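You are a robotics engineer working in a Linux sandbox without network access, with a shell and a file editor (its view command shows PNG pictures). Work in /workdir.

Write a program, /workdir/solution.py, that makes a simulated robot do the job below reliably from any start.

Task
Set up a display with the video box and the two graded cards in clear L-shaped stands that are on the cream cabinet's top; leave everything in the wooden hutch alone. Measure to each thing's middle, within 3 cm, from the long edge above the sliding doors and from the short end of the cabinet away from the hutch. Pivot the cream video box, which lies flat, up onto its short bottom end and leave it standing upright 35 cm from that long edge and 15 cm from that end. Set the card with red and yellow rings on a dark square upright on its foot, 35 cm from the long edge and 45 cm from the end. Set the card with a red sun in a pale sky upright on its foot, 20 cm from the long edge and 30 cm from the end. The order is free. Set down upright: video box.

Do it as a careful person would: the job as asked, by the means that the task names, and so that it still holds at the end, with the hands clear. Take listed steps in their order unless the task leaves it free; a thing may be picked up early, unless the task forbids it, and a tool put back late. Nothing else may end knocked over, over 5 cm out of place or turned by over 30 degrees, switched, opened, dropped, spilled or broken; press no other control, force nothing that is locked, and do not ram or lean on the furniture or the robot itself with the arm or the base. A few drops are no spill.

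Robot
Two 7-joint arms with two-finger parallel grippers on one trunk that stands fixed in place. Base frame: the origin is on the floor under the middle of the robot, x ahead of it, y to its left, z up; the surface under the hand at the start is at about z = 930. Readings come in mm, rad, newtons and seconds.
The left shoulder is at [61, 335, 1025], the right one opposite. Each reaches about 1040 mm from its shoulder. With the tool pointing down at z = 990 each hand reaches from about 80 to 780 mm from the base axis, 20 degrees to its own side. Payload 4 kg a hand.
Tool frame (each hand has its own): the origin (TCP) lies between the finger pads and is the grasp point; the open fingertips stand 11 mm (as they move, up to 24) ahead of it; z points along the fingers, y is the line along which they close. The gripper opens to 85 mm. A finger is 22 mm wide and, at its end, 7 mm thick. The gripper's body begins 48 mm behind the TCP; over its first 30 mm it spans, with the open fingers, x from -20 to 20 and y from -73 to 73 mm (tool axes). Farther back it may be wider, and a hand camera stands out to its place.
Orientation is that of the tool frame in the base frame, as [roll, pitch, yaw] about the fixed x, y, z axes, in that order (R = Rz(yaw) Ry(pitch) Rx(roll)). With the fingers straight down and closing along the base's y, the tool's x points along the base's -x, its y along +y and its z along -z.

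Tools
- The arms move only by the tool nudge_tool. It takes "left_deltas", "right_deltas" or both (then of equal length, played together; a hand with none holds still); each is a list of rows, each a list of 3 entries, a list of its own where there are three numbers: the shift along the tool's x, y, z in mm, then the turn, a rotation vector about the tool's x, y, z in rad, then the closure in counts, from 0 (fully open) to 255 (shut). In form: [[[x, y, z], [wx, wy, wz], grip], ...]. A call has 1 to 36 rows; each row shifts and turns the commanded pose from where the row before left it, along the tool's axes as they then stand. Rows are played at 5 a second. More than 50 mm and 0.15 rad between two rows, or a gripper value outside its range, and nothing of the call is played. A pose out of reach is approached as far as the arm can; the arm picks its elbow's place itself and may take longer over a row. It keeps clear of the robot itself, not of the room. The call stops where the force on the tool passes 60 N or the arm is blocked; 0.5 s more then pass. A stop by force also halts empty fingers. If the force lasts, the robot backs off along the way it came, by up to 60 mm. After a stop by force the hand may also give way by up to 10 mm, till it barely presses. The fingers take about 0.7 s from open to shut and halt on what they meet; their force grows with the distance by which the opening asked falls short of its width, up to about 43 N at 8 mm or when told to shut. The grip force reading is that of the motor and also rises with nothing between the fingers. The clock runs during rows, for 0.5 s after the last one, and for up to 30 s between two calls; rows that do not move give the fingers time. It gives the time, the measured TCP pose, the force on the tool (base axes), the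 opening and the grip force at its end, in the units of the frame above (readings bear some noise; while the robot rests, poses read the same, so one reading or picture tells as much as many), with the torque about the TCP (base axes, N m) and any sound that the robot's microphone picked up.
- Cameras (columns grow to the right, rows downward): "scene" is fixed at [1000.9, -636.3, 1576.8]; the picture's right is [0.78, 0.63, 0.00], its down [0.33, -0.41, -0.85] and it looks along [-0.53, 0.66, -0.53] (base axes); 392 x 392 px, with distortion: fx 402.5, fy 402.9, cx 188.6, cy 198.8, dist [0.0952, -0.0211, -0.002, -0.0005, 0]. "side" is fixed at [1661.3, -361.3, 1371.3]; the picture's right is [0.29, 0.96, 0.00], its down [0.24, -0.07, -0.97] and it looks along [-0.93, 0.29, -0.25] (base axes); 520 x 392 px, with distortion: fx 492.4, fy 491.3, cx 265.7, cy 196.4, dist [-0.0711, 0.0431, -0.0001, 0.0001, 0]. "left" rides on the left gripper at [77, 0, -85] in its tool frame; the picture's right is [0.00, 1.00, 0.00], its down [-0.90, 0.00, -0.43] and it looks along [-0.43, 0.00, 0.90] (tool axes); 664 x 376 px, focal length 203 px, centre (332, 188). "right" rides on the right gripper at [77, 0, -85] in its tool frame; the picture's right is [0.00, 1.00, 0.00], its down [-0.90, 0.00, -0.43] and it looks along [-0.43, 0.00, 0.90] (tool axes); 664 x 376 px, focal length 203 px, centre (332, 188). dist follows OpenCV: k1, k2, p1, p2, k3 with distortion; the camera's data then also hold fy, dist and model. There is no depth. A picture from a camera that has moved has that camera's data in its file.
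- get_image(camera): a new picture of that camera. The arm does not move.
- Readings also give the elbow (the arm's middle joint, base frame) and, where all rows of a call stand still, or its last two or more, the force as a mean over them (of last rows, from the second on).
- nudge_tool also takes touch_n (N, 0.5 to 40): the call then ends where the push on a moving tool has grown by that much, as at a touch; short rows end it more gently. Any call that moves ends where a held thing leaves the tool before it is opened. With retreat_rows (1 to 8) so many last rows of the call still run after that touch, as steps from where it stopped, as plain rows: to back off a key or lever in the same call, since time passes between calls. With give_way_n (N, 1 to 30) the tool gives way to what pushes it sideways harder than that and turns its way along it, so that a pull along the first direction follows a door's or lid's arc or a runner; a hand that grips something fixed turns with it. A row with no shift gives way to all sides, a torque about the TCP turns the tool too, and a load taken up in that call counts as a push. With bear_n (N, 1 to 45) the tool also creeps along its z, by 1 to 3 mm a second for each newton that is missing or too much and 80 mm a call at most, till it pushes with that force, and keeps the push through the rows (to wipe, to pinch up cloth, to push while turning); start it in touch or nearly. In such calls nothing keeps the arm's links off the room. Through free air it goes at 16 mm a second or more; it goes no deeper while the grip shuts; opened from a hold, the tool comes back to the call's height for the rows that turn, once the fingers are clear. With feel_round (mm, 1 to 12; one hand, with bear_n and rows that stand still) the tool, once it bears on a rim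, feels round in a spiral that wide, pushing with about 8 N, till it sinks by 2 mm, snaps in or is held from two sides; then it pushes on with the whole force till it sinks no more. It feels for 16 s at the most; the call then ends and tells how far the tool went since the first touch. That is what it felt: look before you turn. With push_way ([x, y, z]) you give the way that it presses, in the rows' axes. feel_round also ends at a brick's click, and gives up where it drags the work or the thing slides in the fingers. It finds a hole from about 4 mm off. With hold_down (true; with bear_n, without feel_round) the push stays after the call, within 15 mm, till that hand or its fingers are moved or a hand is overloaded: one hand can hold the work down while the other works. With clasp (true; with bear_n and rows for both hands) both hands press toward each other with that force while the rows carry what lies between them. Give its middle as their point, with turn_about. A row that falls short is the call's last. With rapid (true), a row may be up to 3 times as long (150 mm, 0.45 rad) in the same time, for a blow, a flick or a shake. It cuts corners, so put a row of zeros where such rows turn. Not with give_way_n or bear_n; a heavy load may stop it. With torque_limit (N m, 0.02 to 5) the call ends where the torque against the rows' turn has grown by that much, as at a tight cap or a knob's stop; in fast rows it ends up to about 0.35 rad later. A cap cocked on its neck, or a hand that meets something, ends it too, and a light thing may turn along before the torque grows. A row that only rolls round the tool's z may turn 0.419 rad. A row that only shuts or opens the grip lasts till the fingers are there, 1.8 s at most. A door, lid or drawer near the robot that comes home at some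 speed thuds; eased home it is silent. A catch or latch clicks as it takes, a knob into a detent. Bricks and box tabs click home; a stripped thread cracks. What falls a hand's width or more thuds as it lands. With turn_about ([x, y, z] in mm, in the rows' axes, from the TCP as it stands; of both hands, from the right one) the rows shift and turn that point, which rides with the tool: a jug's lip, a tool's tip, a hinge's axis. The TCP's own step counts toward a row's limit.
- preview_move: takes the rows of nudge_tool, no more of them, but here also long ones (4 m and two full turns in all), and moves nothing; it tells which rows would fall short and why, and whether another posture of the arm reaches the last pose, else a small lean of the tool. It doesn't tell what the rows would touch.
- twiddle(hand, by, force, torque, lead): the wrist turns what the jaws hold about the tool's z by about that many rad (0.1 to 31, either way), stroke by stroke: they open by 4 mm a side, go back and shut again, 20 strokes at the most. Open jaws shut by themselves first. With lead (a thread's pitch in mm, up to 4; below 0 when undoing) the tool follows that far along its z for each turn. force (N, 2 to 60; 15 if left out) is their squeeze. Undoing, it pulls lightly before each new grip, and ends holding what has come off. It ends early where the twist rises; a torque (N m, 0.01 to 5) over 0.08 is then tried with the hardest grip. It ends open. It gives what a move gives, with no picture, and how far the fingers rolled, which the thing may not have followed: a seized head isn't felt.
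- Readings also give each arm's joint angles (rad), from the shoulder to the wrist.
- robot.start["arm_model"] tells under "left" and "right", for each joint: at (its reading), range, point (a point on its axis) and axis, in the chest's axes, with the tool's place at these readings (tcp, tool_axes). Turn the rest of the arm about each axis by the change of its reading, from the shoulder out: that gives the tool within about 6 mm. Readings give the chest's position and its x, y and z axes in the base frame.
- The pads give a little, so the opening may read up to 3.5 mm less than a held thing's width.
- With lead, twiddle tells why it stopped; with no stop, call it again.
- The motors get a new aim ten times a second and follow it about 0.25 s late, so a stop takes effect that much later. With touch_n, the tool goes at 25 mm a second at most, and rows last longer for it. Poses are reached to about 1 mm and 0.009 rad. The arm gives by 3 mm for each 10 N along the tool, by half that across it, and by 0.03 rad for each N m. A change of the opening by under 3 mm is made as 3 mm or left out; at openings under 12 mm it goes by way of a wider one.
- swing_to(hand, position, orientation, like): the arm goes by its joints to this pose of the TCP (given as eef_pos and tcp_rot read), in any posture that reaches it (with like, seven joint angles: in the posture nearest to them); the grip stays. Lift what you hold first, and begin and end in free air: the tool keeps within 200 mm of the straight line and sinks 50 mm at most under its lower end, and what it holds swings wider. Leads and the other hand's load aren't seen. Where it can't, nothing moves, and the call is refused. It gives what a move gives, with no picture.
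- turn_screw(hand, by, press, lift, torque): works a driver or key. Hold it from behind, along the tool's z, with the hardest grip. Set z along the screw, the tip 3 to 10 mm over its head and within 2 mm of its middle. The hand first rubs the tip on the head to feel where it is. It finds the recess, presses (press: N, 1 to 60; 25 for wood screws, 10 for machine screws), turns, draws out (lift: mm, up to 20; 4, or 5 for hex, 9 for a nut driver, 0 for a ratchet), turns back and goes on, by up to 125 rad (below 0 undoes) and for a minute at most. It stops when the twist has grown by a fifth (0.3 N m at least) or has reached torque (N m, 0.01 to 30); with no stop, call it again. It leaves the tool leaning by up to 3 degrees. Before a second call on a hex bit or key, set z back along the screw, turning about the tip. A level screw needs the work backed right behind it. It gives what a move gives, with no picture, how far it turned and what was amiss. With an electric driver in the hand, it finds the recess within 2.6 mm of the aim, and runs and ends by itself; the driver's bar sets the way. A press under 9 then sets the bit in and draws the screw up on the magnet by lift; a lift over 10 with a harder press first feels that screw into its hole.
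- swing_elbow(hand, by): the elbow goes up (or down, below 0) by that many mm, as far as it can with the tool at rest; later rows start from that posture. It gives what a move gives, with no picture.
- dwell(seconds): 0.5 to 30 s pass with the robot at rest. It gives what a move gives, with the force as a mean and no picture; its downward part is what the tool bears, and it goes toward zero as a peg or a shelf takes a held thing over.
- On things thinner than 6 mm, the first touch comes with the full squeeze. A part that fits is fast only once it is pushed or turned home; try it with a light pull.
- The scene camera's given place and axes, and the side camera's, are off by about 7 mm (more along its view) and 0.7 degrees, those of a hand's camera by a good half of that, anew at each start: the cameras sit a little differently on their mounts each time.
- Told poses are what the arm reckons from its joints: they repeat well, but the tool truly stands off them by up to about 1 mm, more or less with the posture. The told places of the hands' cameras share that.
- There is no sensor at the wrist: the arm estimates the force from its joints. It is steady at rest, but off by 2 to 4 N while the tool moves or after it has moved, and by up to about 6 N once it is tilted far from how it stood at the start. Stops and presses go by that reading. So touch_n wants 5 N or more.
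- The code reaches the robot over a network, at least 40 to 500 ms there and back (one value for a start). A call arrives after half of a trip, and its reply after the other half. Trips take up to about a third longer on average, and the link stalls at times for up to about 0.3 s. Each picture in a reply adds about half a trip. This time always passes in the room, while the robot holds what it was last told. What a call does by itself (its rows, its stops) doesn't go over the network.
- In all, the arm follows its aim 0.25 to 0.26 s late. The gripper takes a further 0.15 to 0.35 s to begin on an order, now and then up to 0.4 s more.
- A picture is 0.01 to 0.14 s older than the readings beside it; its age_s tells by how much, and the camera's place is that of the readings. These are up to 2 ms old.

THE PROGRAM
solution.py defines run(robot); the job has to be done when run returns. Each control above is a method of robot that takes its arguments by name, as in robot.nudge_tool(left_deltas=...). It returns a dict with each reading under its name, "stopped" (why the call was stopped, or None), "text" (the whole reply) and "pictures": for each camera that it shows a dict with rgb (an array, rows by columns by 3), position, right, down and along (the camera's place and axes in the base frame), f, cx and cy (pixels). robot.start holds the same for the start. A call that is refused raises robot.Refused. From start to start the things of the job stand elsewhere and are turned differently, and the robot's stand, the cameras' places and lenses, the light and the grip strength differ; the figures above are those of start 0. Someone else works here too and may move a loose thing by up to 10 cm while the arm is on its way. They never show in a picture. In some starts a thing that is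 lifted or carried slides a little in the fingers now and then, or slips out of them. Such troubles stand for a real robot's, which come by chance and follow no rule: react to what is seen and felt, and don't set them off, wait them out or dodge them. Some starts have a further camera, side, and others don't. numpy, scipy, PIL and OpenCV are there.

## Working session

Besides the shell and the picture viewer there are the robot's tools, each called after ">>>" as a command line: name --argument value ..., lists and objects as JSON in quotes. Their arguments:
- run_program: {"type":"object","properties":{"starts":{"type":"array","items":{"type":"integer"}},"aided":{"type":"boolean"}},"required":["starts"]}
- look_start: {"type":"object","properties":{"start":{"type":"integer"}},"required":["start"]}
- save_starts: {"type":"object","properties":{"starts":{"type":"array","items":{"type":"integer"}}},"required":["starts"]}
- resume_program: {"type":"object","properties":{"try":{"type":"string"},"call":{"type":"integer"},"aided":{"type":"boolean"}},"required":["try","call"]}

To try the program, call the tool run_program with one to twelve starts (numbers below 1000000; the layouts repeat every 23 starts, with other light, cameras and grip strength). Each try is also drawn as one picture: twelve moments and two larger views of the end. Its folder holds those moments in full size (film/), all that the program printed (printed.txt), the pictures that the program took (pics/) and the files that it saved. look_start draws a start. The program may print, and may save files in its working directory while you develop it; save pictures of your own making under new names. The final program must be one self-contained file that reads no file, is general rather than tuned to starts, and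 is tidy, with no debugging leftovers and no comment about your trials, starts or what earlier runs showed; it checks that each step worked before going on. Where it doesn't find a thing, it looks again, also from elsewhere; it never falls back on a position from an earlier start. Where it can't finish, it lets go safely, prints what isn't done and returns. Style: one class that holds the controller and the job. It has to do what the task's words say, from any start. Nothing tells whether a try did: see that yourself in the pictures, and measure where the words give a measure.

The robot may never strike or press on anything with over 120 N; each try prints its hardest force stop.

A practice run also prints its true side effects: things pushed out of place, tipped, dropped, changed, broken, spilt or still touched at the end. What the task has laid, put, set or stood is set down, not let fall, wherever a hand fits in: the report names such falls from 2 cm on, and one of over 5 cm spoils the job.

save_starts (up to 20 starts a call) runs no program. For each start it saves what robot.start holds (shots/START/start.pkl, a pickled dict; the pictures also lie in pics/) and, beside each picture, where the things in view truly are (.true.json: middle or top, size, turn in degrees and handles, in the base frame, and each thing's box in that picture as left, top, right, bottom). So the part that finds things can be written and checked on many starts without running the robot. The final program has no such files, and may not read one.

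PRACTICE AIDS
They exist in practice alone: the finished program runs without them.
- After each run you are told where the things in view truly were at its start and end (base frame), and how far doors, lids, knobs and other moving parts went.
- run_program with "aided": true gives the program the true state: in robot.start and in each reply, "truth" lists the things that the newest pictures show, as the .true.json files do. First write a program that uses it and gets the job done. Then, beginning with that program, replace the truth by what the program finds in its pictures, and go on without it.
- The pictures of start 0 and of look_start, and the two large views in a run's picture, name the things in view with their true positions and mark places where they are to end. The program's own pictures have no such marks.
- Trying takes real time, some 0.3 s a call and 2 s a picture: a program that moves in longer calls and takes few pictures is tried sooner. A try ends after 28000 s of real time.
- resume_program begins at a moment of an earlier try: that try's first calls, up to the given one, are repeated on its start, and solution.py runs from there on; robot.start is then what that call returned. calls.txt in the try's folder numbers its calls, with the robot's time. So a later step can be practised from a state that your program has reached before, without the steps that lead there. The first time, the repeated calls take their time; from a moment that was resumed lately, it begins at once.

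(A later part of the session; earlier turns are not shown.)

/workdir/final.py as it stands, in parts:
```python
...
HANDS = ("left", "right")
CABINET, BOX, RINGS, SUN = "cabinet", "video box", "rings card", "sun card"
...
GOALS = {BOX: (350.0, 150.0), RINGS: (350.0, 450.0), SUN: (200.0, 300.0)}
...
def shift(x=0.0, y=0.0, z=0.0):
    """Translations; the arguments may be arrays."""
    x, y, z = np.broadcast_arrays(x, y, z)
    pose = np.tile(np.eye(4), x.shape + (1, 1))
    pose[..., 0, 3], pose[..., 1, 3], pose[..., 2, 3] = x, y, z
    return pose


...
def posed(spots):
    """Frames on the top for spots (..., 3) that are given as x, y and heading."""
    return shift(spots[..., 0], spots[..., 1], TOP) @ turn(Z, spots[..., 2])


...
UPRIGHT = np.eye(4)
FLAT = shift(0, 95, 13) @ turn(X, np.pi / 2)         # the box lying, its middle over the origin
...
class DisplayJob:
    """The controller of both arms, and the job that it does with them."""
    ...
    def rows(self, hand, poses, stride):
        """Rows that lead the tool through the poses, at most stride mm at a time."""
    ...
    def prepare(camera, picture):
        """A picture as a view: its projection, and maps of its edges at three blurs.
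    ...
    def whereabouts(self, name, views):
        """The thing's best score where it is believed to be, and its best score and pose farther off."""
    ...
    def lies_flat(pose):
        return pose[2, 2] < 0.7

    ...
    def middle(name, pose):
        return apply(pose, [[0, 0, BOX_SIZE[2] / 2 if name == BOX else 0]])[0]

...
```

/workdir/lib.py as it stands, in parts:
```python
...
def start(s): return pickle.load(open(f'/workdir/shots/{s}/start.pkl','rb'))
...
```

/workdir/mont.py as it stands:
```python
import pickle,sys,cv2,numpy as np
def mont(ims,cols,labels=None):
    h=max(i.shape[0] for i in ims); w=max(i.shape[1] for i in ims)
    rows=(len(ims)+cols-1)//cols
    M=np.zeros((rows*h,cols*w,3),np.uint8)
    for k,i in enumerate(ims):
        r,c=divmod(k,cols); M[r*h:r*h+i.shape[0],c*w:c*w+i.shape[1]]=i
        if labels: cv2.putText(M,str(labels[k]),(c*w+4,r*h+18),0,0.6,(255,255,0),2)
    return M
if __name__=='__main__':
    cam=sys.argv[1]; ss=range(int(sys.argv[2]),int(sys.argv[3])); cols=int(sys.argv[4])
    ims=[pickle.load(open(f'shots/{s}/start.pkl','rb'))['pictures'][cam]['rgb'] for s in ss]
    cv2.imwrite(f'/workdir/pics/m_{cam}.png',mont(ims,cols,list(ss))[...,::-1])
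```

```bash
cd /workdir && cat events.py && python events.py runs/011_start1[0-8] runs/011_start7 2>&1 | cut -c1-200 | grep -v "carry:[a-z ]*$" | head -60; grep -v whereabouts runs/011_start13/trace.txt | cut -c1-260 | head -40
```

```text
import pickle,sys,glob,numpy as np
def events(run):
    L=pickle.load(open(run+'/log.pkl','rb'))
    known=[]
    print('==',run,len(L))
    last=None
    for e in L:
        for t in e['truth']:
            if 'centre' not in t: continue
            c=np.array(t['centre'])
            ks=[k for k in known if k['name']==t['name']]
            same=[k for k in ks if np.abs(np.array(k['centre'])-c).max()<3 and abs((k['yaw']-t['yaw']+180)%360-180)<4 and abs(k['tilt']-t['tilt'])<3]
            if not same:
                if len(ks)>=(2 if 'card' in t['name'] else 1):
                    k=min(ks,key=lambda k:np.linalg.norm(np.array(k['centre'])-c))
                    st=e.get('state',{})
                    print(f"  #{e['n']} {e['clock'] or 0:.0f}s {e['call']} {e['tag'][-50:]}: {t['name'][:6]} -> {t['centre']} yaw {t['yaw']} tilt {t['tilt']} z {t.get('foot_top_z')}", 'prev seen', k['n'], k['centre'],k['yaw'])
                known.append(dict(t,n=e['n']))
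            else:
                same[0]['n']=e['n']
for r in sys.argv[1:]: events(r)
== runs/011_start10 251
  #49 120s nudge_tool /pivot:: video  -> [480.0, -133.0, 1021.0] yaw -58.0 tilt 26 z [930.0, 1112.0] prev seen 48 [410.0, -120.0, 943.0] -90.0
  #50 124s nudge_tool /pivot:: video  -> [505.0, -112.0, 1025.0] yaw -31.0 tilt 1 z [930.0, 1121.0] prev seen 49 [480.0, -133.0, 1021.0] -58.0
  #103 234s nudge_tool /carry:video box: video  -> [702.0, -148.0, 1039.0] yaw -30.0 tilt 0 z [944.0, 1135.0] prev seen 102 [505.0, -112.0, 1025.0] -31.0
  #104 236s nudge_tool /carry:video box/set_down:right: video  -> [701.0, -147.0, 1025.0] yaw -30.0 tilt 0 z [930.0, 1120.0] prev seen 103 [702.0, -148.0, 1039.0] -30.0
  #181 384s nudge_tool /carry:rings card: graded -> [699.0, 154.0, 1013.0] yaw 157.0 tilt 0 z [944.0, 1082.0] prev seen 180 [627.0, 210.0, 999.0] 153.0
  #182 386s nudge_tool /carry:rings card/set_down:left: graded -> [699.0, 154.0, 999.0] yaw 156.0 tilt 0 z [930.0, 1068.0] prev seen 181 [699.0, 154.0, 1013.0] 157.0
  #205 410s nudge_tool /carry:sun card/take:left,sun card: graded -> [786.0, 26.0, 999.0] yaw -35.0 tilt 0 z [930.0, 1068.0] prev seen 204 [766.0, 32.0, 999.0] -84.0
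  #206 417s nudge_tool /carry:sun card: graded -> [555.0, -3.0, 1014.0] yaw -35.0 tilt 1 z [944.0, 1083.0] prev seen 181 [699.0, 154.0, 1013.0] 157.0
  #207 419s nudge_tool /carry:sun card/set_down:left: graded -> [557.0, -3.0, 999.0] yaw -35.0 tilt 0 z [930.0, 1068.0] prev seen 206 [555.0, -3.0, 1014.0] -35.0
== runs/011_start13 253
  #43 134s nudge_tool /pivot:: video  -> [437.0, -206.0, 943.0] yaw -89.0 tilt 90 z [930.0, 956.0] prev seen 42 [410.0, -120.0, 943.0] -90.0
  #101 271s nudge_tool /carry:rings card/take:right,rings card: graded -> [446.0, 45.0, 999.0] yaw 179.0 tilt 0 z [930.0, 1068.0] prev seen 100 [446.0, 42.0, 999.0] 179.0
  #102 278s nudge_tool /carry:rings card: graded -> [698.0, 152.0, 1015.0] yaw 179.0 tilt 1 z [946.0, 1085.0] prev seen 101 [821.0, 0.0, 999.0] 174.0
  #103 281s nudge_tool /carry:rings card/set_down:right: graded -> [698.0, 153.0, 999.0] yaw 179.0 tilt 1 z [930.0, 1069.0] prev seen 102 [698.0, 152.0, 1015.0] 179.0
  #126 317s nudge_tool /carry:sun card: graded -> [549.0, 4.0, 1014.0] yaw 175.0 tilt 1 z [945.0, 1083.0] prev seen 100 [446.0, 42.0, 999.0] 179.0
  #127 319s nudge_tool /carry:sun card/set_down:right: graded -> [549.0, 3.0, 999.0] yaw 175.0 tilt 1 z [930.0, 1068.0] prev seen 126 [549.0, 4.0, 1014.0] 175.0
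== runs/011_start14 245
  #56 153s nudge_tool /pivot:: video  -> [480.0, -181.0, 1022.0] yaw -69.0 tilt 25 z [930.0, 1113.0] prev seen 55 [410.0, -170.0, 943.0] -90.0
  #57 156s nudge_tool /pivot:: video  -> [512.0, -165.0, 1025.0] yaw -51.0 tilt 1 z [930.0, 1120.0] prev seen 56 [480.0, -181.0, 1022.0] -69.0
  #110 290s nudge_tool /carry:video box: video  -> [700.0, -206.0, 1041.0] yaw -50.0 tilt 1 z [946.0, 1136.0] prev seen 109 [512.0, -165.0, 1025.0] -51.0
  #111 293s nudge_tool /carry:video box/set_down:right: video  -> [700.0, -206.0, 1026.0] yaw -50.0 tilt 1 z [930.0, 1121.0] prev seen 110 [700.0, -206.0, 1041.0] -50.0
  #121 311s swing_to /carry:rings card: graded -> [431.0, 38.0, 999.0] yaw 176.0 tilt 0 z [930.0, 1067.0] prev seen 120 [457.0, 87.0, 999.0] 179.0
  #122 0s get_image /carry:rings card/confirm:rings card: graded -> [413.0, 5.0, 999.0] yaw 175.0 tilt 0 z [930.0, 1067.0] prev seen 121 [431.0, 38.0, 999.0] 176.0
  #177 438s nudge_tool /carry:rings card/take:right,rings card: graded -> [413.0, 1.0, 999.0] yaw 173.0 tilt 0 z [930.0, 1067.0] prev seen 176 [413.0, 5.0, 999.0] 175.0
  #178 446s nudge_tool /carry:rings card: graded -> [695.0, 97.0, 1011.0] yaw 173.0 tilt 0 z [942.0, 1080.0] prev seen 177 [795.0, -2.0, 999.0] 72.0
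  #179 448s nudge_tool /carry:rings card/set_down:right: graded -> [695.0, 97.0, 999.0] yaw 173.0 tilt 0 z [930.0, 1067.0] prev seen 178 [695.0, 97.0, 1011.0] 173.0
  #202 476s nudge_tool /carry:sun card/take:right,sun card: graded -> [795.0, -2.0, 999.0] yaw 68.0 tilt 0 z [930.0, 1068.0] prev seen 201 [795.0, -2.0, 999.0] 72.0
  #203 484s nudge_tool /carry:sun card: graded -> [590.0, -51.0, 1012.0] yaw 52.0 tilt 0 z [943.0, 1081.0] prev seen 178 [695.0, 97.0, 1011.0] 173.0
  #204 486s nudge_tool /carry:sun card: graded -> [548.0, -53.0, 1013.0] yaw 49.0 tilt 0 z [944.0, 1082.0] prev seen 203 [590.0, -51.0, 1012.0] 52.0
  #205 488s nudge_tool /carry:sun card/set_down:right: graded -> [548.0, -54.0, 999.0] yaw 49.0 tilt 0 z [930.0, 1068.0] prev seen 204 [548.0, -53.0, 1013.0] 49.0
== runs/011_start15 183
  #56 148s nudge_tool /pivot:: video  -> [530.0, -80.0, 1021.0] yaw -58.0 tilt 26 z [930.0, 1112.0] prev seen 55 [460.0, -70.0, 943.0] -90.0
  #57 152s nudge_tool /pivot:: video  -> [551.0, -65.0, 1025.0] yaw -31.0 tilt 3 z [930.0, 1121.0] prev seen 56 [530.0, -80.0, 1021.0] -58.0
  #58 154s nudge_tool /pivot:/set_down:right: video  -> [554.0, -64.0, 1026.0] yaw -31.0 tilt 2 z [930.0, 1121.0] prev seen 57 [551.0, -65.0, 1025.0] -31.0
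  #82 186s nudge_tool /carry:video box: video  -> [737.0, -98.0, 1025.0] yaw -11.0 tilt 0 z [930.0, 1120.0] prev seen 81 [554.0, -64.0, 1026.0] -31.0
  #110 225s nudge_tool /carry:rings card: graded -> [748.0, 199.0, 999.0] yaw 41.0 tilt 0 z [930.0, 1068.0] prev seen 109 [603.0, 185.0, 999.0] 39.0
  #137 267s nudge_tool /carry:sun card: graded -> [743.0, 54.0, 999.0] yaw 0.0 tilt 0 z [930.0, 1067.0] prev seen 137 [748.0, 199.0, 999.0] 41.0
  #138 271s nudge_tool /carry:sun card: graded -> [605.0, 46.0, 999.0] yaw 0.0 tilt 0 z [930.0, 1068.0] prev seen 137 [743.0, 54.0, 999.0] 0.0
== runs/011_start16 184
  #58 152s nudge_tool /pivot:: video  -> [480.0, -179.0, 1021.0] yaw -69.0 tilt 25 z [930.0, 1113.0] prev seen 57 [410.0, -170.0, 943.0] -90.0
  #59 155s nudge_tool /pivot:: video  -> [511.0, -162.0, 1025.0] yaw -51.0 tilt 0 z [930.0, 1120.0] prev seen 58 [480.0, -179.0, 1021.0] -69.0
  #84 189s nudge_tool /carry:video box: video  -> [697.0, -199.0, 1038.0] yaw -30.0 tilt 0 z [943.0, 1133.0] prev seen 83 [511.0, -162.0, 1025.0] -51.0
  #85 191s nudge_tool /carry:video box/set_down:right: video  -> [697.0, -198.0, 1025.0] yaw -30.0 tilt 0 z [930.0, 1120.0] prev seen 84 [697.0, -199.0, 1038.0] -30.0
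  #114 243s nudge_tool /carry:rings card: graded -> [700.0, 100.0, 1012.0] yaw 109.0 tilt 0 z [943.0, 1081.0] prev seen 113 [555.0, 13.0, 999.0] 108.0
  #115 245s nudge_tool /carry:rings card/set_down:left: graded -> [699.0, 99.0, 999.0] yaw 109.0 tilt 0 z [930.0, 1068.0] prev seen 114 [700.0, 100.0, 1012.0] 109.0
  #139 279s nudge_tool /carry:sun card: graded -> [547.0, -46.0, 1014.0] yaw 105.0 tilt 0 z [945.0, 1082.0] prev seen 113 [555.0, 13.0, 999.0] 108.0
  #140 281s nudge_tool /carry:sun card/set_down:left: graded -> [547.0, -47.0, 999.0] yaw 105.0 tilt 0 z [930.0, 1068.0] prev seen 139 [547.0, -46.0, 1014.0] 105.0
== runs/011_start17 214
  #52 134s nudge_tool /pivot:: video  -> [429.0, -131.0, 1021.0] yaw -69.0 tilt 25 z [930.0, 1112.0] prev seen 51 [360.0, -120.0, 943.0] -90.0
  #53 137s nudge_tool /pivot:: video  -> [457.0, -118.0, 1025.0] yaw -52.0 tilt 2 z [930.0, 1121.0] prev seen 52 [429.0, -131.0, 1021.0] -69.0
  #55 139s nudge_tool /pivot:/set_down:right: video  -> [460.0, -115.0, 1026.0] yaw -51.0 tilt 2 z [930.0, 1122.0] prev seen 54 [457.0, -118.0, 1025.0] -52.0
  #56 142s nudge_tool /pivot:/let_go:right: video  -> [457.0, -115.0, 1025.0] yaw -50.0 tilt 0 z [930.0, 1120.0] prev seen 54 [457.0, -118.0, 1025.0] -52.0
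  #122 283s nudge_tool /carry:video box/take:right,video box: video  -> [454.0, -118.0, 1025.0] yaw -50.0 tilt 0 z [930.0, 1120.0] prev seen 54 [457.0, -118.0, 1025.0] -52.0
  #123 291s nudge_tool /carry:video box: video  -> [646.0, -150.0, 1038.0] yaw -10.0 tilt 1 z [942.0, 1133.0] prev seen 55 [460.0, -115.0, 1026.0] -51.0
  #124 293s nudge_tool /carry:video box/set_down:right: video  -> [646.0, -150.0, 1026.0] yaw -10.0 tilt 1 z [930.0, 1121.0] prev seen 123 [646.0, -150.0, 1038.0] -10.0
  #148 322s nudge_tool /carry:rings card/take:left,rings card: graded -> [418.0, 175.0, 999.0] yaw 25.0 tilt 0 z [930.0, 1068.0] prev seen 147 [417.0, 178.0, 999.0] 26.0
  #149 329s nudge_tool /carry:rings card: graded -> [650.0, 151.0, 1010.0] yaw 26.0 tilt 0 z [941.0, 1079.0] prev seen 148 [786.0, 82.0, 999.0] -168.0
  #150 331s nudge_tool /carry:rings card/set_down:left: graded -> [650.0, 150.0, 999.0] yaw 26.0 tilt 0 z [930.0, 1068.0] prev seen 149 [650.0, 151.0, 1010.0] 26.0
  #175 362s nudge_tool /carry:sun card/take:right,sun card: graded -> [786.0, 79.0, 999.0] yaw -168.0 tilt 0 z [930.0, 1068.0] prev seen 174 [786.0, 82.0, 999.0] -168.0
[0s #0]   find_cabinet [] -> 0.36527747 (4s)
[6s #3]   find_cabinet [] -> 0.38020074 (2s)
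[14s #6]   find_cabinet [] -> 0.392533 (3s)
[69s #29]   find_cabinet [] -> 0.43799764 (14s)
[69s #29] survey [] -> True (277s)
        corner [ 353.1 -296.4] 0.0 {'video box': ([404.0, -117.0, 943.0], -89, 'flat'), 'rings card': ([448.0, 45.0, 930.0], 179, ''), 'sun card': ([821.0, -0.0, 930.0], 179, '')} [([755.0, 295.0], [70.0, 70.0]), ([382.0, 470.0], [130.0, 35.0])]
        truth  {('video', (410.0, -120.0, 943.0)): (-90.0, 90), ('grade', (446.0, 42.0, 999.0)): (179.0, 0), ('grade', (821.0, 0.0, 999.0)): (174.0, 0), ('trink', (747.0, 280.0, 960.0)): (0.0, 0)}
[69s #29] plan_pivot [] -> right cost 1.54 (2s)
[128s #42]   confirm ['video box'] -> True (8s)
[134s #47]   confirm ['video box'] -> False (8s)
        corner [ 353.1 -296.4] 0.0 {'video box': ([437.0, -201.0, 943.0], -90, 'flat'), 'rings card': ([448.0, 45.0, 930.0], 179, ''), 'sun card': ([821.0, -0.0, 930.0], 179, '')} [([755.0, 295.0], [70.0, 70.0]), ([382.0, 470.0], [130.0, 35.0])]
        truth  {('video', (410.0, -120.0, 943.0)): (-90.0, 90), ('grade', (446.0, 42.0, 999.0)): (179.0, 0), ('grade', (821.0, 0.0, 999.0)): (174.0, 0), ('video', (437.0, -206.0, 943.0)): (-89.0, 90)}
[142s #49] pivot [] -> False (181s)
[204s #79]   find_cabinet [] -> 0.46793994 (4s)
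[204s #79] survey [] -> True (191s)
        corner [ 346.1 -294. ] -0.5 {'video box': ([435.0, -203.0, 943.0], -88, 'flat'), 'rings card': ([448.0, 44.0, 930.0], 179, ''), 'sun card': ([821.0, 2.0, 930.0], 175, '')} [([755.0, 294.0], [70.0, 75.0]), ([382.0, 477.0], [35.0, 120.0])]
        truth  {('video', (437.0, -206.0, 943.0)): (-89.0, 90), ('grade', (446.0, 42.0, 999.0)): (179.0, 0), ('grade', (821.0, 0.0, 999.0)): (174.0, 0), ('trink', (747.0, 280.0, 960.0)): (0.0, 0)}
[204s #79] plan_pivot [] -> None (0s)
[204s #79] plan_carry ['rings card'] -> right cost 0.51 (1s)
[254s #90]   confirm ['rings card'] -> True (9s)
[258s #95]   confirm ['rings card'] -> True (8s)
[264s #100]   confirm ['rings card'] -> True (8s)
[271s #101]   take ['right', 'rings card'] -> True p=[437.8, 36.6, 1038.9] F=[-0.4, 0.0, 1.3] w=6.0 g=39.9 (14s)
[281s #103]   set_down ['right'] -> None p=[689.0, 144.6, 1039.0] F=[0.5, 1.9, 4.0] w=6.0 g=39.6 (9s)
[286s #105]   let_go ['right'] -> True p=[642.9, 132.6, 1113.7] F=[0.7, 1.7, 1.9] w=85.2 g=0.1 (15s)
[286s #109]   confirm ['rings card'] -> True (8s)
[286s #109] carry ['rings card'] -> True (234s)
[286s #109] plan_pivot [] -> None (0s)
[286s #109] plan_carry ['sun card'] -> right cost 0.78 (2s)
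[293s #114]   confirm ['sun card'] -> True (8s)
[298s #119]   confirm ['sun card'] -> True (7s)
[303s #124]   confirm ['sun card'] -> True (7s)
[309s #125]   take ['right', 'sun card'] -> True p=[804.9, -5.5, 1037.8] F=[-0.7, 1.7, 2.3] w=6.0 g=38.9 (11s)
[319s #127]   set_down ['right'] -> None p=[532.6, -3.3, 1037.9] F=[-0.9, 2.3, 4.9] w=6.0 g=40.2 (7s)
[324s #129]   let_go ['right'] -> True p=[468.0, -8.2, 1099.0] F=[-0.6, 2.6, 2.0] w=85.2 g=0.1 (14s)
[324s #133]   confirm ['sun card'] -> True (8s)
[324s #133] carry ['sun card'] -> True (115s)
[324s #133] plan_pivot [] -> None (0s)
[382s #161]   find_cabinet [] -> 0.44164497 (4s)
[382s #161] survey [] -> True (179s)
```

```bash
cd /workdir && for s in 13 14 15 16 17 18 7 10; do echo "== $s"; grep -B3 -A2 "confirm.*False" runs/011_start$s/trace.txt | grep -v "corner" | cut -c1-230; done | head -80
```

```text
== 13
[134s #47]     whereabouts ['video box'] -> 0.04 / 0.36 at [ 437. -201.] (0s)
[134s #47]     whereabouts ['rings card'] -> 0.43 / 0.20 at [476.   8.] (0s)
[134s #47]     whereabouts ['sun card'] -> 0.31 / 0.25 at [845.  -8.] (0s)
[134s #47]   confirm ['video box'] -> False (8s)
        truth  {('video', (410.0, -120.0, 943.0)): (-90.0, 90), ('grade', (446.0, 42.0, 999.0)): (179.0, 0), ('grade', (821.0, 0.0, 999.0)): (174.0, 0), ('video', (437.0, -206.0, 943.0)): (-89.0, 90)}
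== 14
[311s #125]     whereabouts ['video box'] -> 0.50 / 0.34 at [ 733. -206.] (0s)
[311s #125]     whereabouts ['rings card'] -> 0.05 / 0.44 at [414.   1.] (0s)
[311s #125]     whereabouts ['sun card'] -> 0.48 / 0.27 at [822. -26.] (0s)
[311s #125]   confirm ['rings card'] -> False (8s)
        truth  {('video', (701.0, -207.0, 1025.0)): (-50.0, 0), ('grade', (457.0, 87.0, 999.0)): (179.0, 0), ('grade', (795.0, -2.0, 999.0)): (72.0, 0), ('grade', (431.0, 38.0, 999.0)): (176.0, 0), ('grade', (413.0, 5.0, 999.0)): 
== 15
== 16
== 17
[172s #74]     whereabouts ['video box'] -> 0.48 / 0.34 at [ 447. -100.] (0s)
[172s #74]     whereabouts ['rings card'] -> 0.41 / 0.18 at [415. 152.] (0s)
[172s #74]     whereabouts ['sun card'] -> 0.19 / 0.29 at [829.  98.] (0s)
[172s #74]   confirm ['video box'] -> False (6s)
        truth  {('video', (457.0, -115.0, 1025.0)): (-50.0, 0), ('grade', (417.0, 178.0, 999.0)): (26.0, 0), ('grade', (786.0, 82.0, 999.0)): (-168.0, 0)}
== 18
[188s #83]     whereabouts ['video box'] -> 0.25 / 0.34 at [ 599. -201.] (0s)
[188s #83]     whereabouts ['rings card'] -> 0.30 / 0.20 at [553. 166.] (0s)
[188s #83]     whereabouts ['sun card'] -> 0.35 / 0.30 at [844.  -5.] (0s)
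[188s #83]   confirm ['video box'] -> False (5s)
        truth  {('video', (508.0, -161.0, 1025.0)): (-50.0, 0), ('grade', (522.0, 172.0, 999.0)): (12.0, 0), ('grade', (834.0, -23.0, 999.0)): (129.0, 0)}
== 7
[180s #75]     whereabouts ['video box'] -> 0.27 / 0.40 at [ 470. -157.] (0s)
[180s #75]     whereabouts ['rings card'] -> 0.41 / 0.30 at [596.  23.] (0s)
[180s #75]     whereabouts ['sun card'] -> 0.47 / 0.18 at [666. -32.] (0s)
[180s #75]   confirm ['video box'] -> False (7s)
        truth  {('video', (472.0, -172.0, 1025.0)): (-90.0, 0), ('grade', (608.0, 4.0, 999.0)): (-97.0, 0), ('grade', (745.0, -6.0, 999.0)): (106.0, 0)}
== 10
[265s #130]     whereabouts ['video box'] -> 0.47 / 0.29 at [ 733. -137.] (0s)
[265s #130]     whereabouts ['rings card'] -> 0.20 / 0.29 at [629. 323.] (0s)
[265s #130]     whereabouts ['sun card'] -> 0.43 / 0.36 at [748.  23.] (0s)
[265s #130]   confirm ['rings card'] -> False (5s)
        truth  {('video', (701.0, -147.0, 1025.0)): (-30.0, 0), ('grade', (627.0, 210.0, 999.0)): (153.0, 0), ('grade', (766.0, 32.0, 999.0)): (-84.0, 0), ('trink', (780.0, 280.0, 960.0)): (0.0, 0)}
```

```bash
cd /workdir && cat > data2.py <<'EOF'
"""Collect confirm picture sets with truth from aided runs."""
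import pickle,sys,numpy as np
def load(run):
    L=pickle.load(open(run+'/log.pkl','rb'))
    st={'box':None,'cards':[]}; out={'run':run,'confirms':[],'surveys':[],'start':L[0]['pics']}; cur=None; sv=None; state={}
    for e in L:
        state.update({k:v for k,v in e.get('state',{}).items() if 'joint' in k})
        for t in e['truth']:
            if t['name']=='video box': st['box']=t
            if t['name']=='trinket box': out['trinket']=t
            if t['name']=='cream cabinet top': out['corner']=(t['top'][0]-275,t['top'][1]-280)
        cs=[t for t in e['truth'] if 'card' in t['name']]
        if len(cs)==2: st['cards']=cs if st['cards'] else sorted(cs,key=lambda t:t['centre'][0])
        elif cs and st['cards']:
            k=int(np.argmin([np.linalg.norm(np.subtract(c['centre'],cs[0]['centre'])) for c in st['cards']]))
            st['cards']=[cs[0] if i==k else c for i,c in enumerate(st['cards'])]
        if e['call']=='get_image' and 'confirm' in e['tag']:
            cam=e['kw']['camera']
            if cur is None or cam in cur['pics']: cur={'pics':{},'n':e['n'],'tag':e['tag']}; out['confirms'].append(cur)
            cur['pics'][cam]=e['pics'][cam]; cur.update(truth=dict(st),things=e['things'],corner=e['corner'],state=dict(state))
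        else: cur=None
        if 'survey' in e['tag']:
            if sv is None: sv={'pics':[],'cams':[],'n':e['n']}; out['surveys'].append(sv)
            if e['call']=='get_image':
                cam=e['kw']['camera']; sv['pics'].append(e['pics'][cam]); sv['cams'].append(cam); sv['truth']=dict(st)
        else: sv=None
    return out
D=[load(r) for r in sys.argv[2:]]
for d in D: print(d['run'],len(d['surveys']),len(d['confirms']),d['corner'],d.get('trinket',{}).get('centre'),list(d['start']))
pickle.dump(D,open(sys.argv[1],'wb'))
EOF
python data2.py d2.pkl runs/011_start*
cat > t8.py <<'EOF'
exec(open('final.py').read())
import pickle,sys,time
from lib import start
class R: pass
r=R(); r.start=start(0); j=DisplayJob(r); rng=np.random.default_rng(int(sys.argv[1]))
D=pickle.load(open('d2.pkl','rb')); rows=[]
def tp(t): return posed(np.r_[t['centre'][:2],np.radians(t['yaw'])])@(FLAT if t['tilt']>45 else UPRIGHT)
for d in D[int(sys.argv[1])::2]:
    for c in d['confirms']:
        target=c['tag'].split('confirm:')[1]
        V={k:j.prepare(k,p) for k,p in c['pics'].items()}
        true={n:tp(t) for n,t in zip((BOX,RINGS,SUN),[c['truth']['box']]+c['truth']['cards'])}
        for name in GOALS:
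            bel=c['things'][name]
            if np.linalg.norm(j.middle(name,bel)[:2]-j.middle(name,true[name])[:2])>25: bel=true[name]
            a=rng.uniform(0,6.28); m=rng.uniform(45,100)
            if name==BOX and j.lies_flat(bel) and rng.random()<.5: a=rng.choice([0,np.pi])
            for moved,pose in ((0,bel),(1,shift(m*np.cos(a),m*np.sin(a))@bel)):
                if moved and name!=target and rng.random()<.6: continue
                j.things=dict(true); j.things[name]=pose
                res=[j.whereabouts(name,[V[k] for k in cams if k in V])[:2] for cams in (HANDS,HANDS+('scene',),HANDS+('scene','side'))]
                rows.append(dict(run=d['run'][14:],n=c['n'],name=name,flat=bool(j.lies_flat(bel)),target=name==target,moved=moved,res=np.array(res,float),m=m))
pickle.dump(rows,open(f'r{sys.argv[1]}.pkl','wb'))
EOF
export OMP_NUM_THREADS=1 OPENBLAS_NUM_THREADS=1; (timeout 570 python t8.py 0 & timeout 570 python t8.py 1; wait); ls -la r0.pkl r1.pkl
```

```text
runs/011_start10 4 18 (350.0, -300.0) [780.0, 280.0, 960.0] ['scene', 'right', 'left', 'side']
runs/011_start13 3 10 (350.0, -300.0) [747.0, 280.0, 960.0] ['scene', 'right', 'left', 'side']
runs/011_start14 4 16 (350.0, -350.0) [850.0, 173.0, 960.0] ['scene', 'right', 'left', 'side']
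runs/011_start15 2 16 (400.0, -250.0) [900.0, 363.0, 960.0] ['scene', 'right', 'left', 'side']
runs/011_start16 2 16 (350.0, -350.0) [771.0, 230.0, 960.0] ['scene', 'right', 'left', 'side']
runs/011_start17 3 17 (300.0, -300.0) [800.0, 427.0, 960.0] ['scene', 'right', 'left', 'side']
runs/011_start18 3 19 (350.0, -350.0) [850.0, 391.0, 960.0] ['scene', 'right', 'left', 'side']
runs/011_start7 3 18 (300.0, -350.0) [800.0, 136.0, 960.0] ['scene', 'right', 'left', 'side']
-rw-r--r-- 1 agent agent 41179 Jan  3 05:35 r0.pkl
-rw-r--r-- 1 agent agent 35688 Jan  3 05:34 r1.pkl
```

```bash
cd /workdir && cat > t9.py <<'EOF'
import pickle,numpy as np
R=pickle.load(open('r0.pkl','rb'))+pickle.load(open('r1.pkl','rb'))
for label,sel in (('target flat',lambda r:r['target'] and r['flat']),('target box',lambda r:r['target'] and not r['flat'] and 'box' in r['name']),('target card',lambda r:r['target'] and 'card' in r['name']),('others',lambda r:not r['target'])):
    print(label)
    for k,cams in enumerate(('hands','+scene','+side')):
        out=f'  {cams:7s}'
        for moved in (0,1):
            A=np.array([r['res'][k] for r in R if sel(r) and r['moved']==moved])
            q=lambda x:' '.join(f'{v:.2f}' for v in np.percentile(x,[0,5,50,95,100]))
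            out+=f" | moved{moved} n={len(A)} here {q(A[:,0])} diff {q(A[:,1]-A[:,0])} alarms "+' '.join(f"{((A[:,1]-A[:,0]>t)&(A[:,1]>.2)).mean():.2f}" for t in (0,.04,.08,.12))
        print(out)
EOF
python t9.py
```

```text
target flat
  hands   | moved0 n=23 here 0.35 0.36 0.44 0.50 0.51 diff -0.24 -0.19 -0.13 -0.06 -0.05 alarms 0.00 0.00 0.00 0.00 | moved1 n=23 here -0.03 0.01 0.10 0.21 0.24 diff 0.24 0.27 0.35 0.52 0.54 alarms 1.00 1.00 1.00 1.00
  +scene  | moved0 n=23 here 0.28 0.30 0.42 0.48 0.50 diff -0.23 -0.20 -0.12 0.02 0.04 alarms 0.09 0.00 0.00 0.00 | moved1 n=23 here -0.04 -0.01 0.08 0.22 0.29 diff 0.04 0.21 0.36 0.50 0.51 alarms 1.00 0.96 0.96 0.96
  +side   | moved0 n=23 here 0.28 0.30 0.38 0.49 0.52 diff -0.26 -0.23 -0.12 -0.05 -0.04 alarms 0.00 0.00 0.00 0.00 | moved1 n=23 here -0.02 -0.01 0.08 0.19 0.31 diff 0.07 0.21 0.31 0.51 0.53 alarms 1.00 1.00 0.96 0.96
target box
  hands   | moved0 n=39 here 0.15 0.25 0.32 0.48 0.49 diff -0.20 -0.15 -0.08 0.08 0.13 alarms 0.23 0.10 0.05 0.03 | moved1 n=39 here -0.04 -0.02 0.09 0.16 0.17 diff 0.09 0.16 0.26 0.42 0.54 alarms 0.97 0.97 0.97 0.97
  +scene  | moved0 n=39 here 0.15 0.20 0.37 0.52 0.54 diff -0.28 -0.26 -0.09 0.13 0.21 alarms 0.28 0.28 0.23 0.10 | moved1 n=39 here -0.03 -0.02 0.09 0.16 0.23 diff 0.07 0.13 0.31 0.48 0.58 alarms 0.90 0.90 0.90 0.90
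  +side   | moved0 n=39 here 0.23 0.24 0.39 0.51 0.56 diff -0.29 -0.24 -0.12 0.01 0.09 alarms 0.08 0.03 0.03 0.00 | moved1 n=39 here -0.03 -0.01 0.07 0.15 0.17 diff 0.16 0.17 0.32 0.44 0.58 alarms 1.00 1.00 1.00 1.00
target card
  hands   | moved0 n=68 here 0.16 0.20 0.40 0.48 0.50 diff -0.34 -0.28 -0.14 0.03 0.09 alarms 0.07 0.04 0.01 0.00 | moved1 n=68 here -0.14 -0.10 0.01 0.16 0.22 diff 0.10 0.16 0.37 0.53 0.56 alarms 0.99 0.99 0.99 0.97
  +scene  | moved0 n=68 here 0.12 0.21 0.37 0.49 0.54 diff -0.37 -0.33 -0.14 -0.00 0.10 alarms 0.04 0.03 0.01 0.00 | moved1 n=68 here -0.13 -0.08 0.02 0.10 0.18 diff 0.10 0.17 0.36 0.53 0.55 alarms 0.99 0.99 0.99 0.96
  +side   | moved0 n=68 here 0.10 0.16 0.34 0.48 0.54 diff -0.35 -0.30 -0.15 0.04 0.09 alarms 0.07 0.04 0.01 0.00 | moved1 n=68 here -0.10 -0.08 0.00 0.09 0.16 diff 0.11 0.15 0.34 0.51 0.60 alarms 0.91 0.91 0.91 0.90
others
  hands   | moved0 n=260 here 0.09 0.19 0.40 0.48 0.53 diff -0.44 -0.27 -0.12 0.04 0.10 alarms 0.08 0.05 0.00 0.00 | moved1 n=107 here -0.14 -0.08 0.04 0.16 0.28 diff -0.04 0.13 0.34 0.50 0.56 alarms 0.95 0.95 0.95 0.94
  +scene  | moved0 n=260 here 0.08 0.19 0.38 0.50 0.56 diff -0.35 -0.29 -0.16 0.10 0.19 alarms 0.12 0.08 0.05 0.03 | moved1 n=107 here -0.10 -0.07 0.02 0.14 0.21 diff 0.06 0.14 0.38 0.51 0.59 alarms 0.95 0.95 0.94 0.94
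  +side   | moved0 n=260 here 0.07 0.21 0.37 0.47 0.57 diff -0.42 -0.27 -0.17 0.06 0.17 alarms 0.09 0.07 0.03 0.02 | moved1 n=107 here -0.10 -0.06 0.03 0.14 0.29 diff 0.08 0.14 0.35 0.49 0.54 alarms 0.94 0.94 0.94 0.94
```

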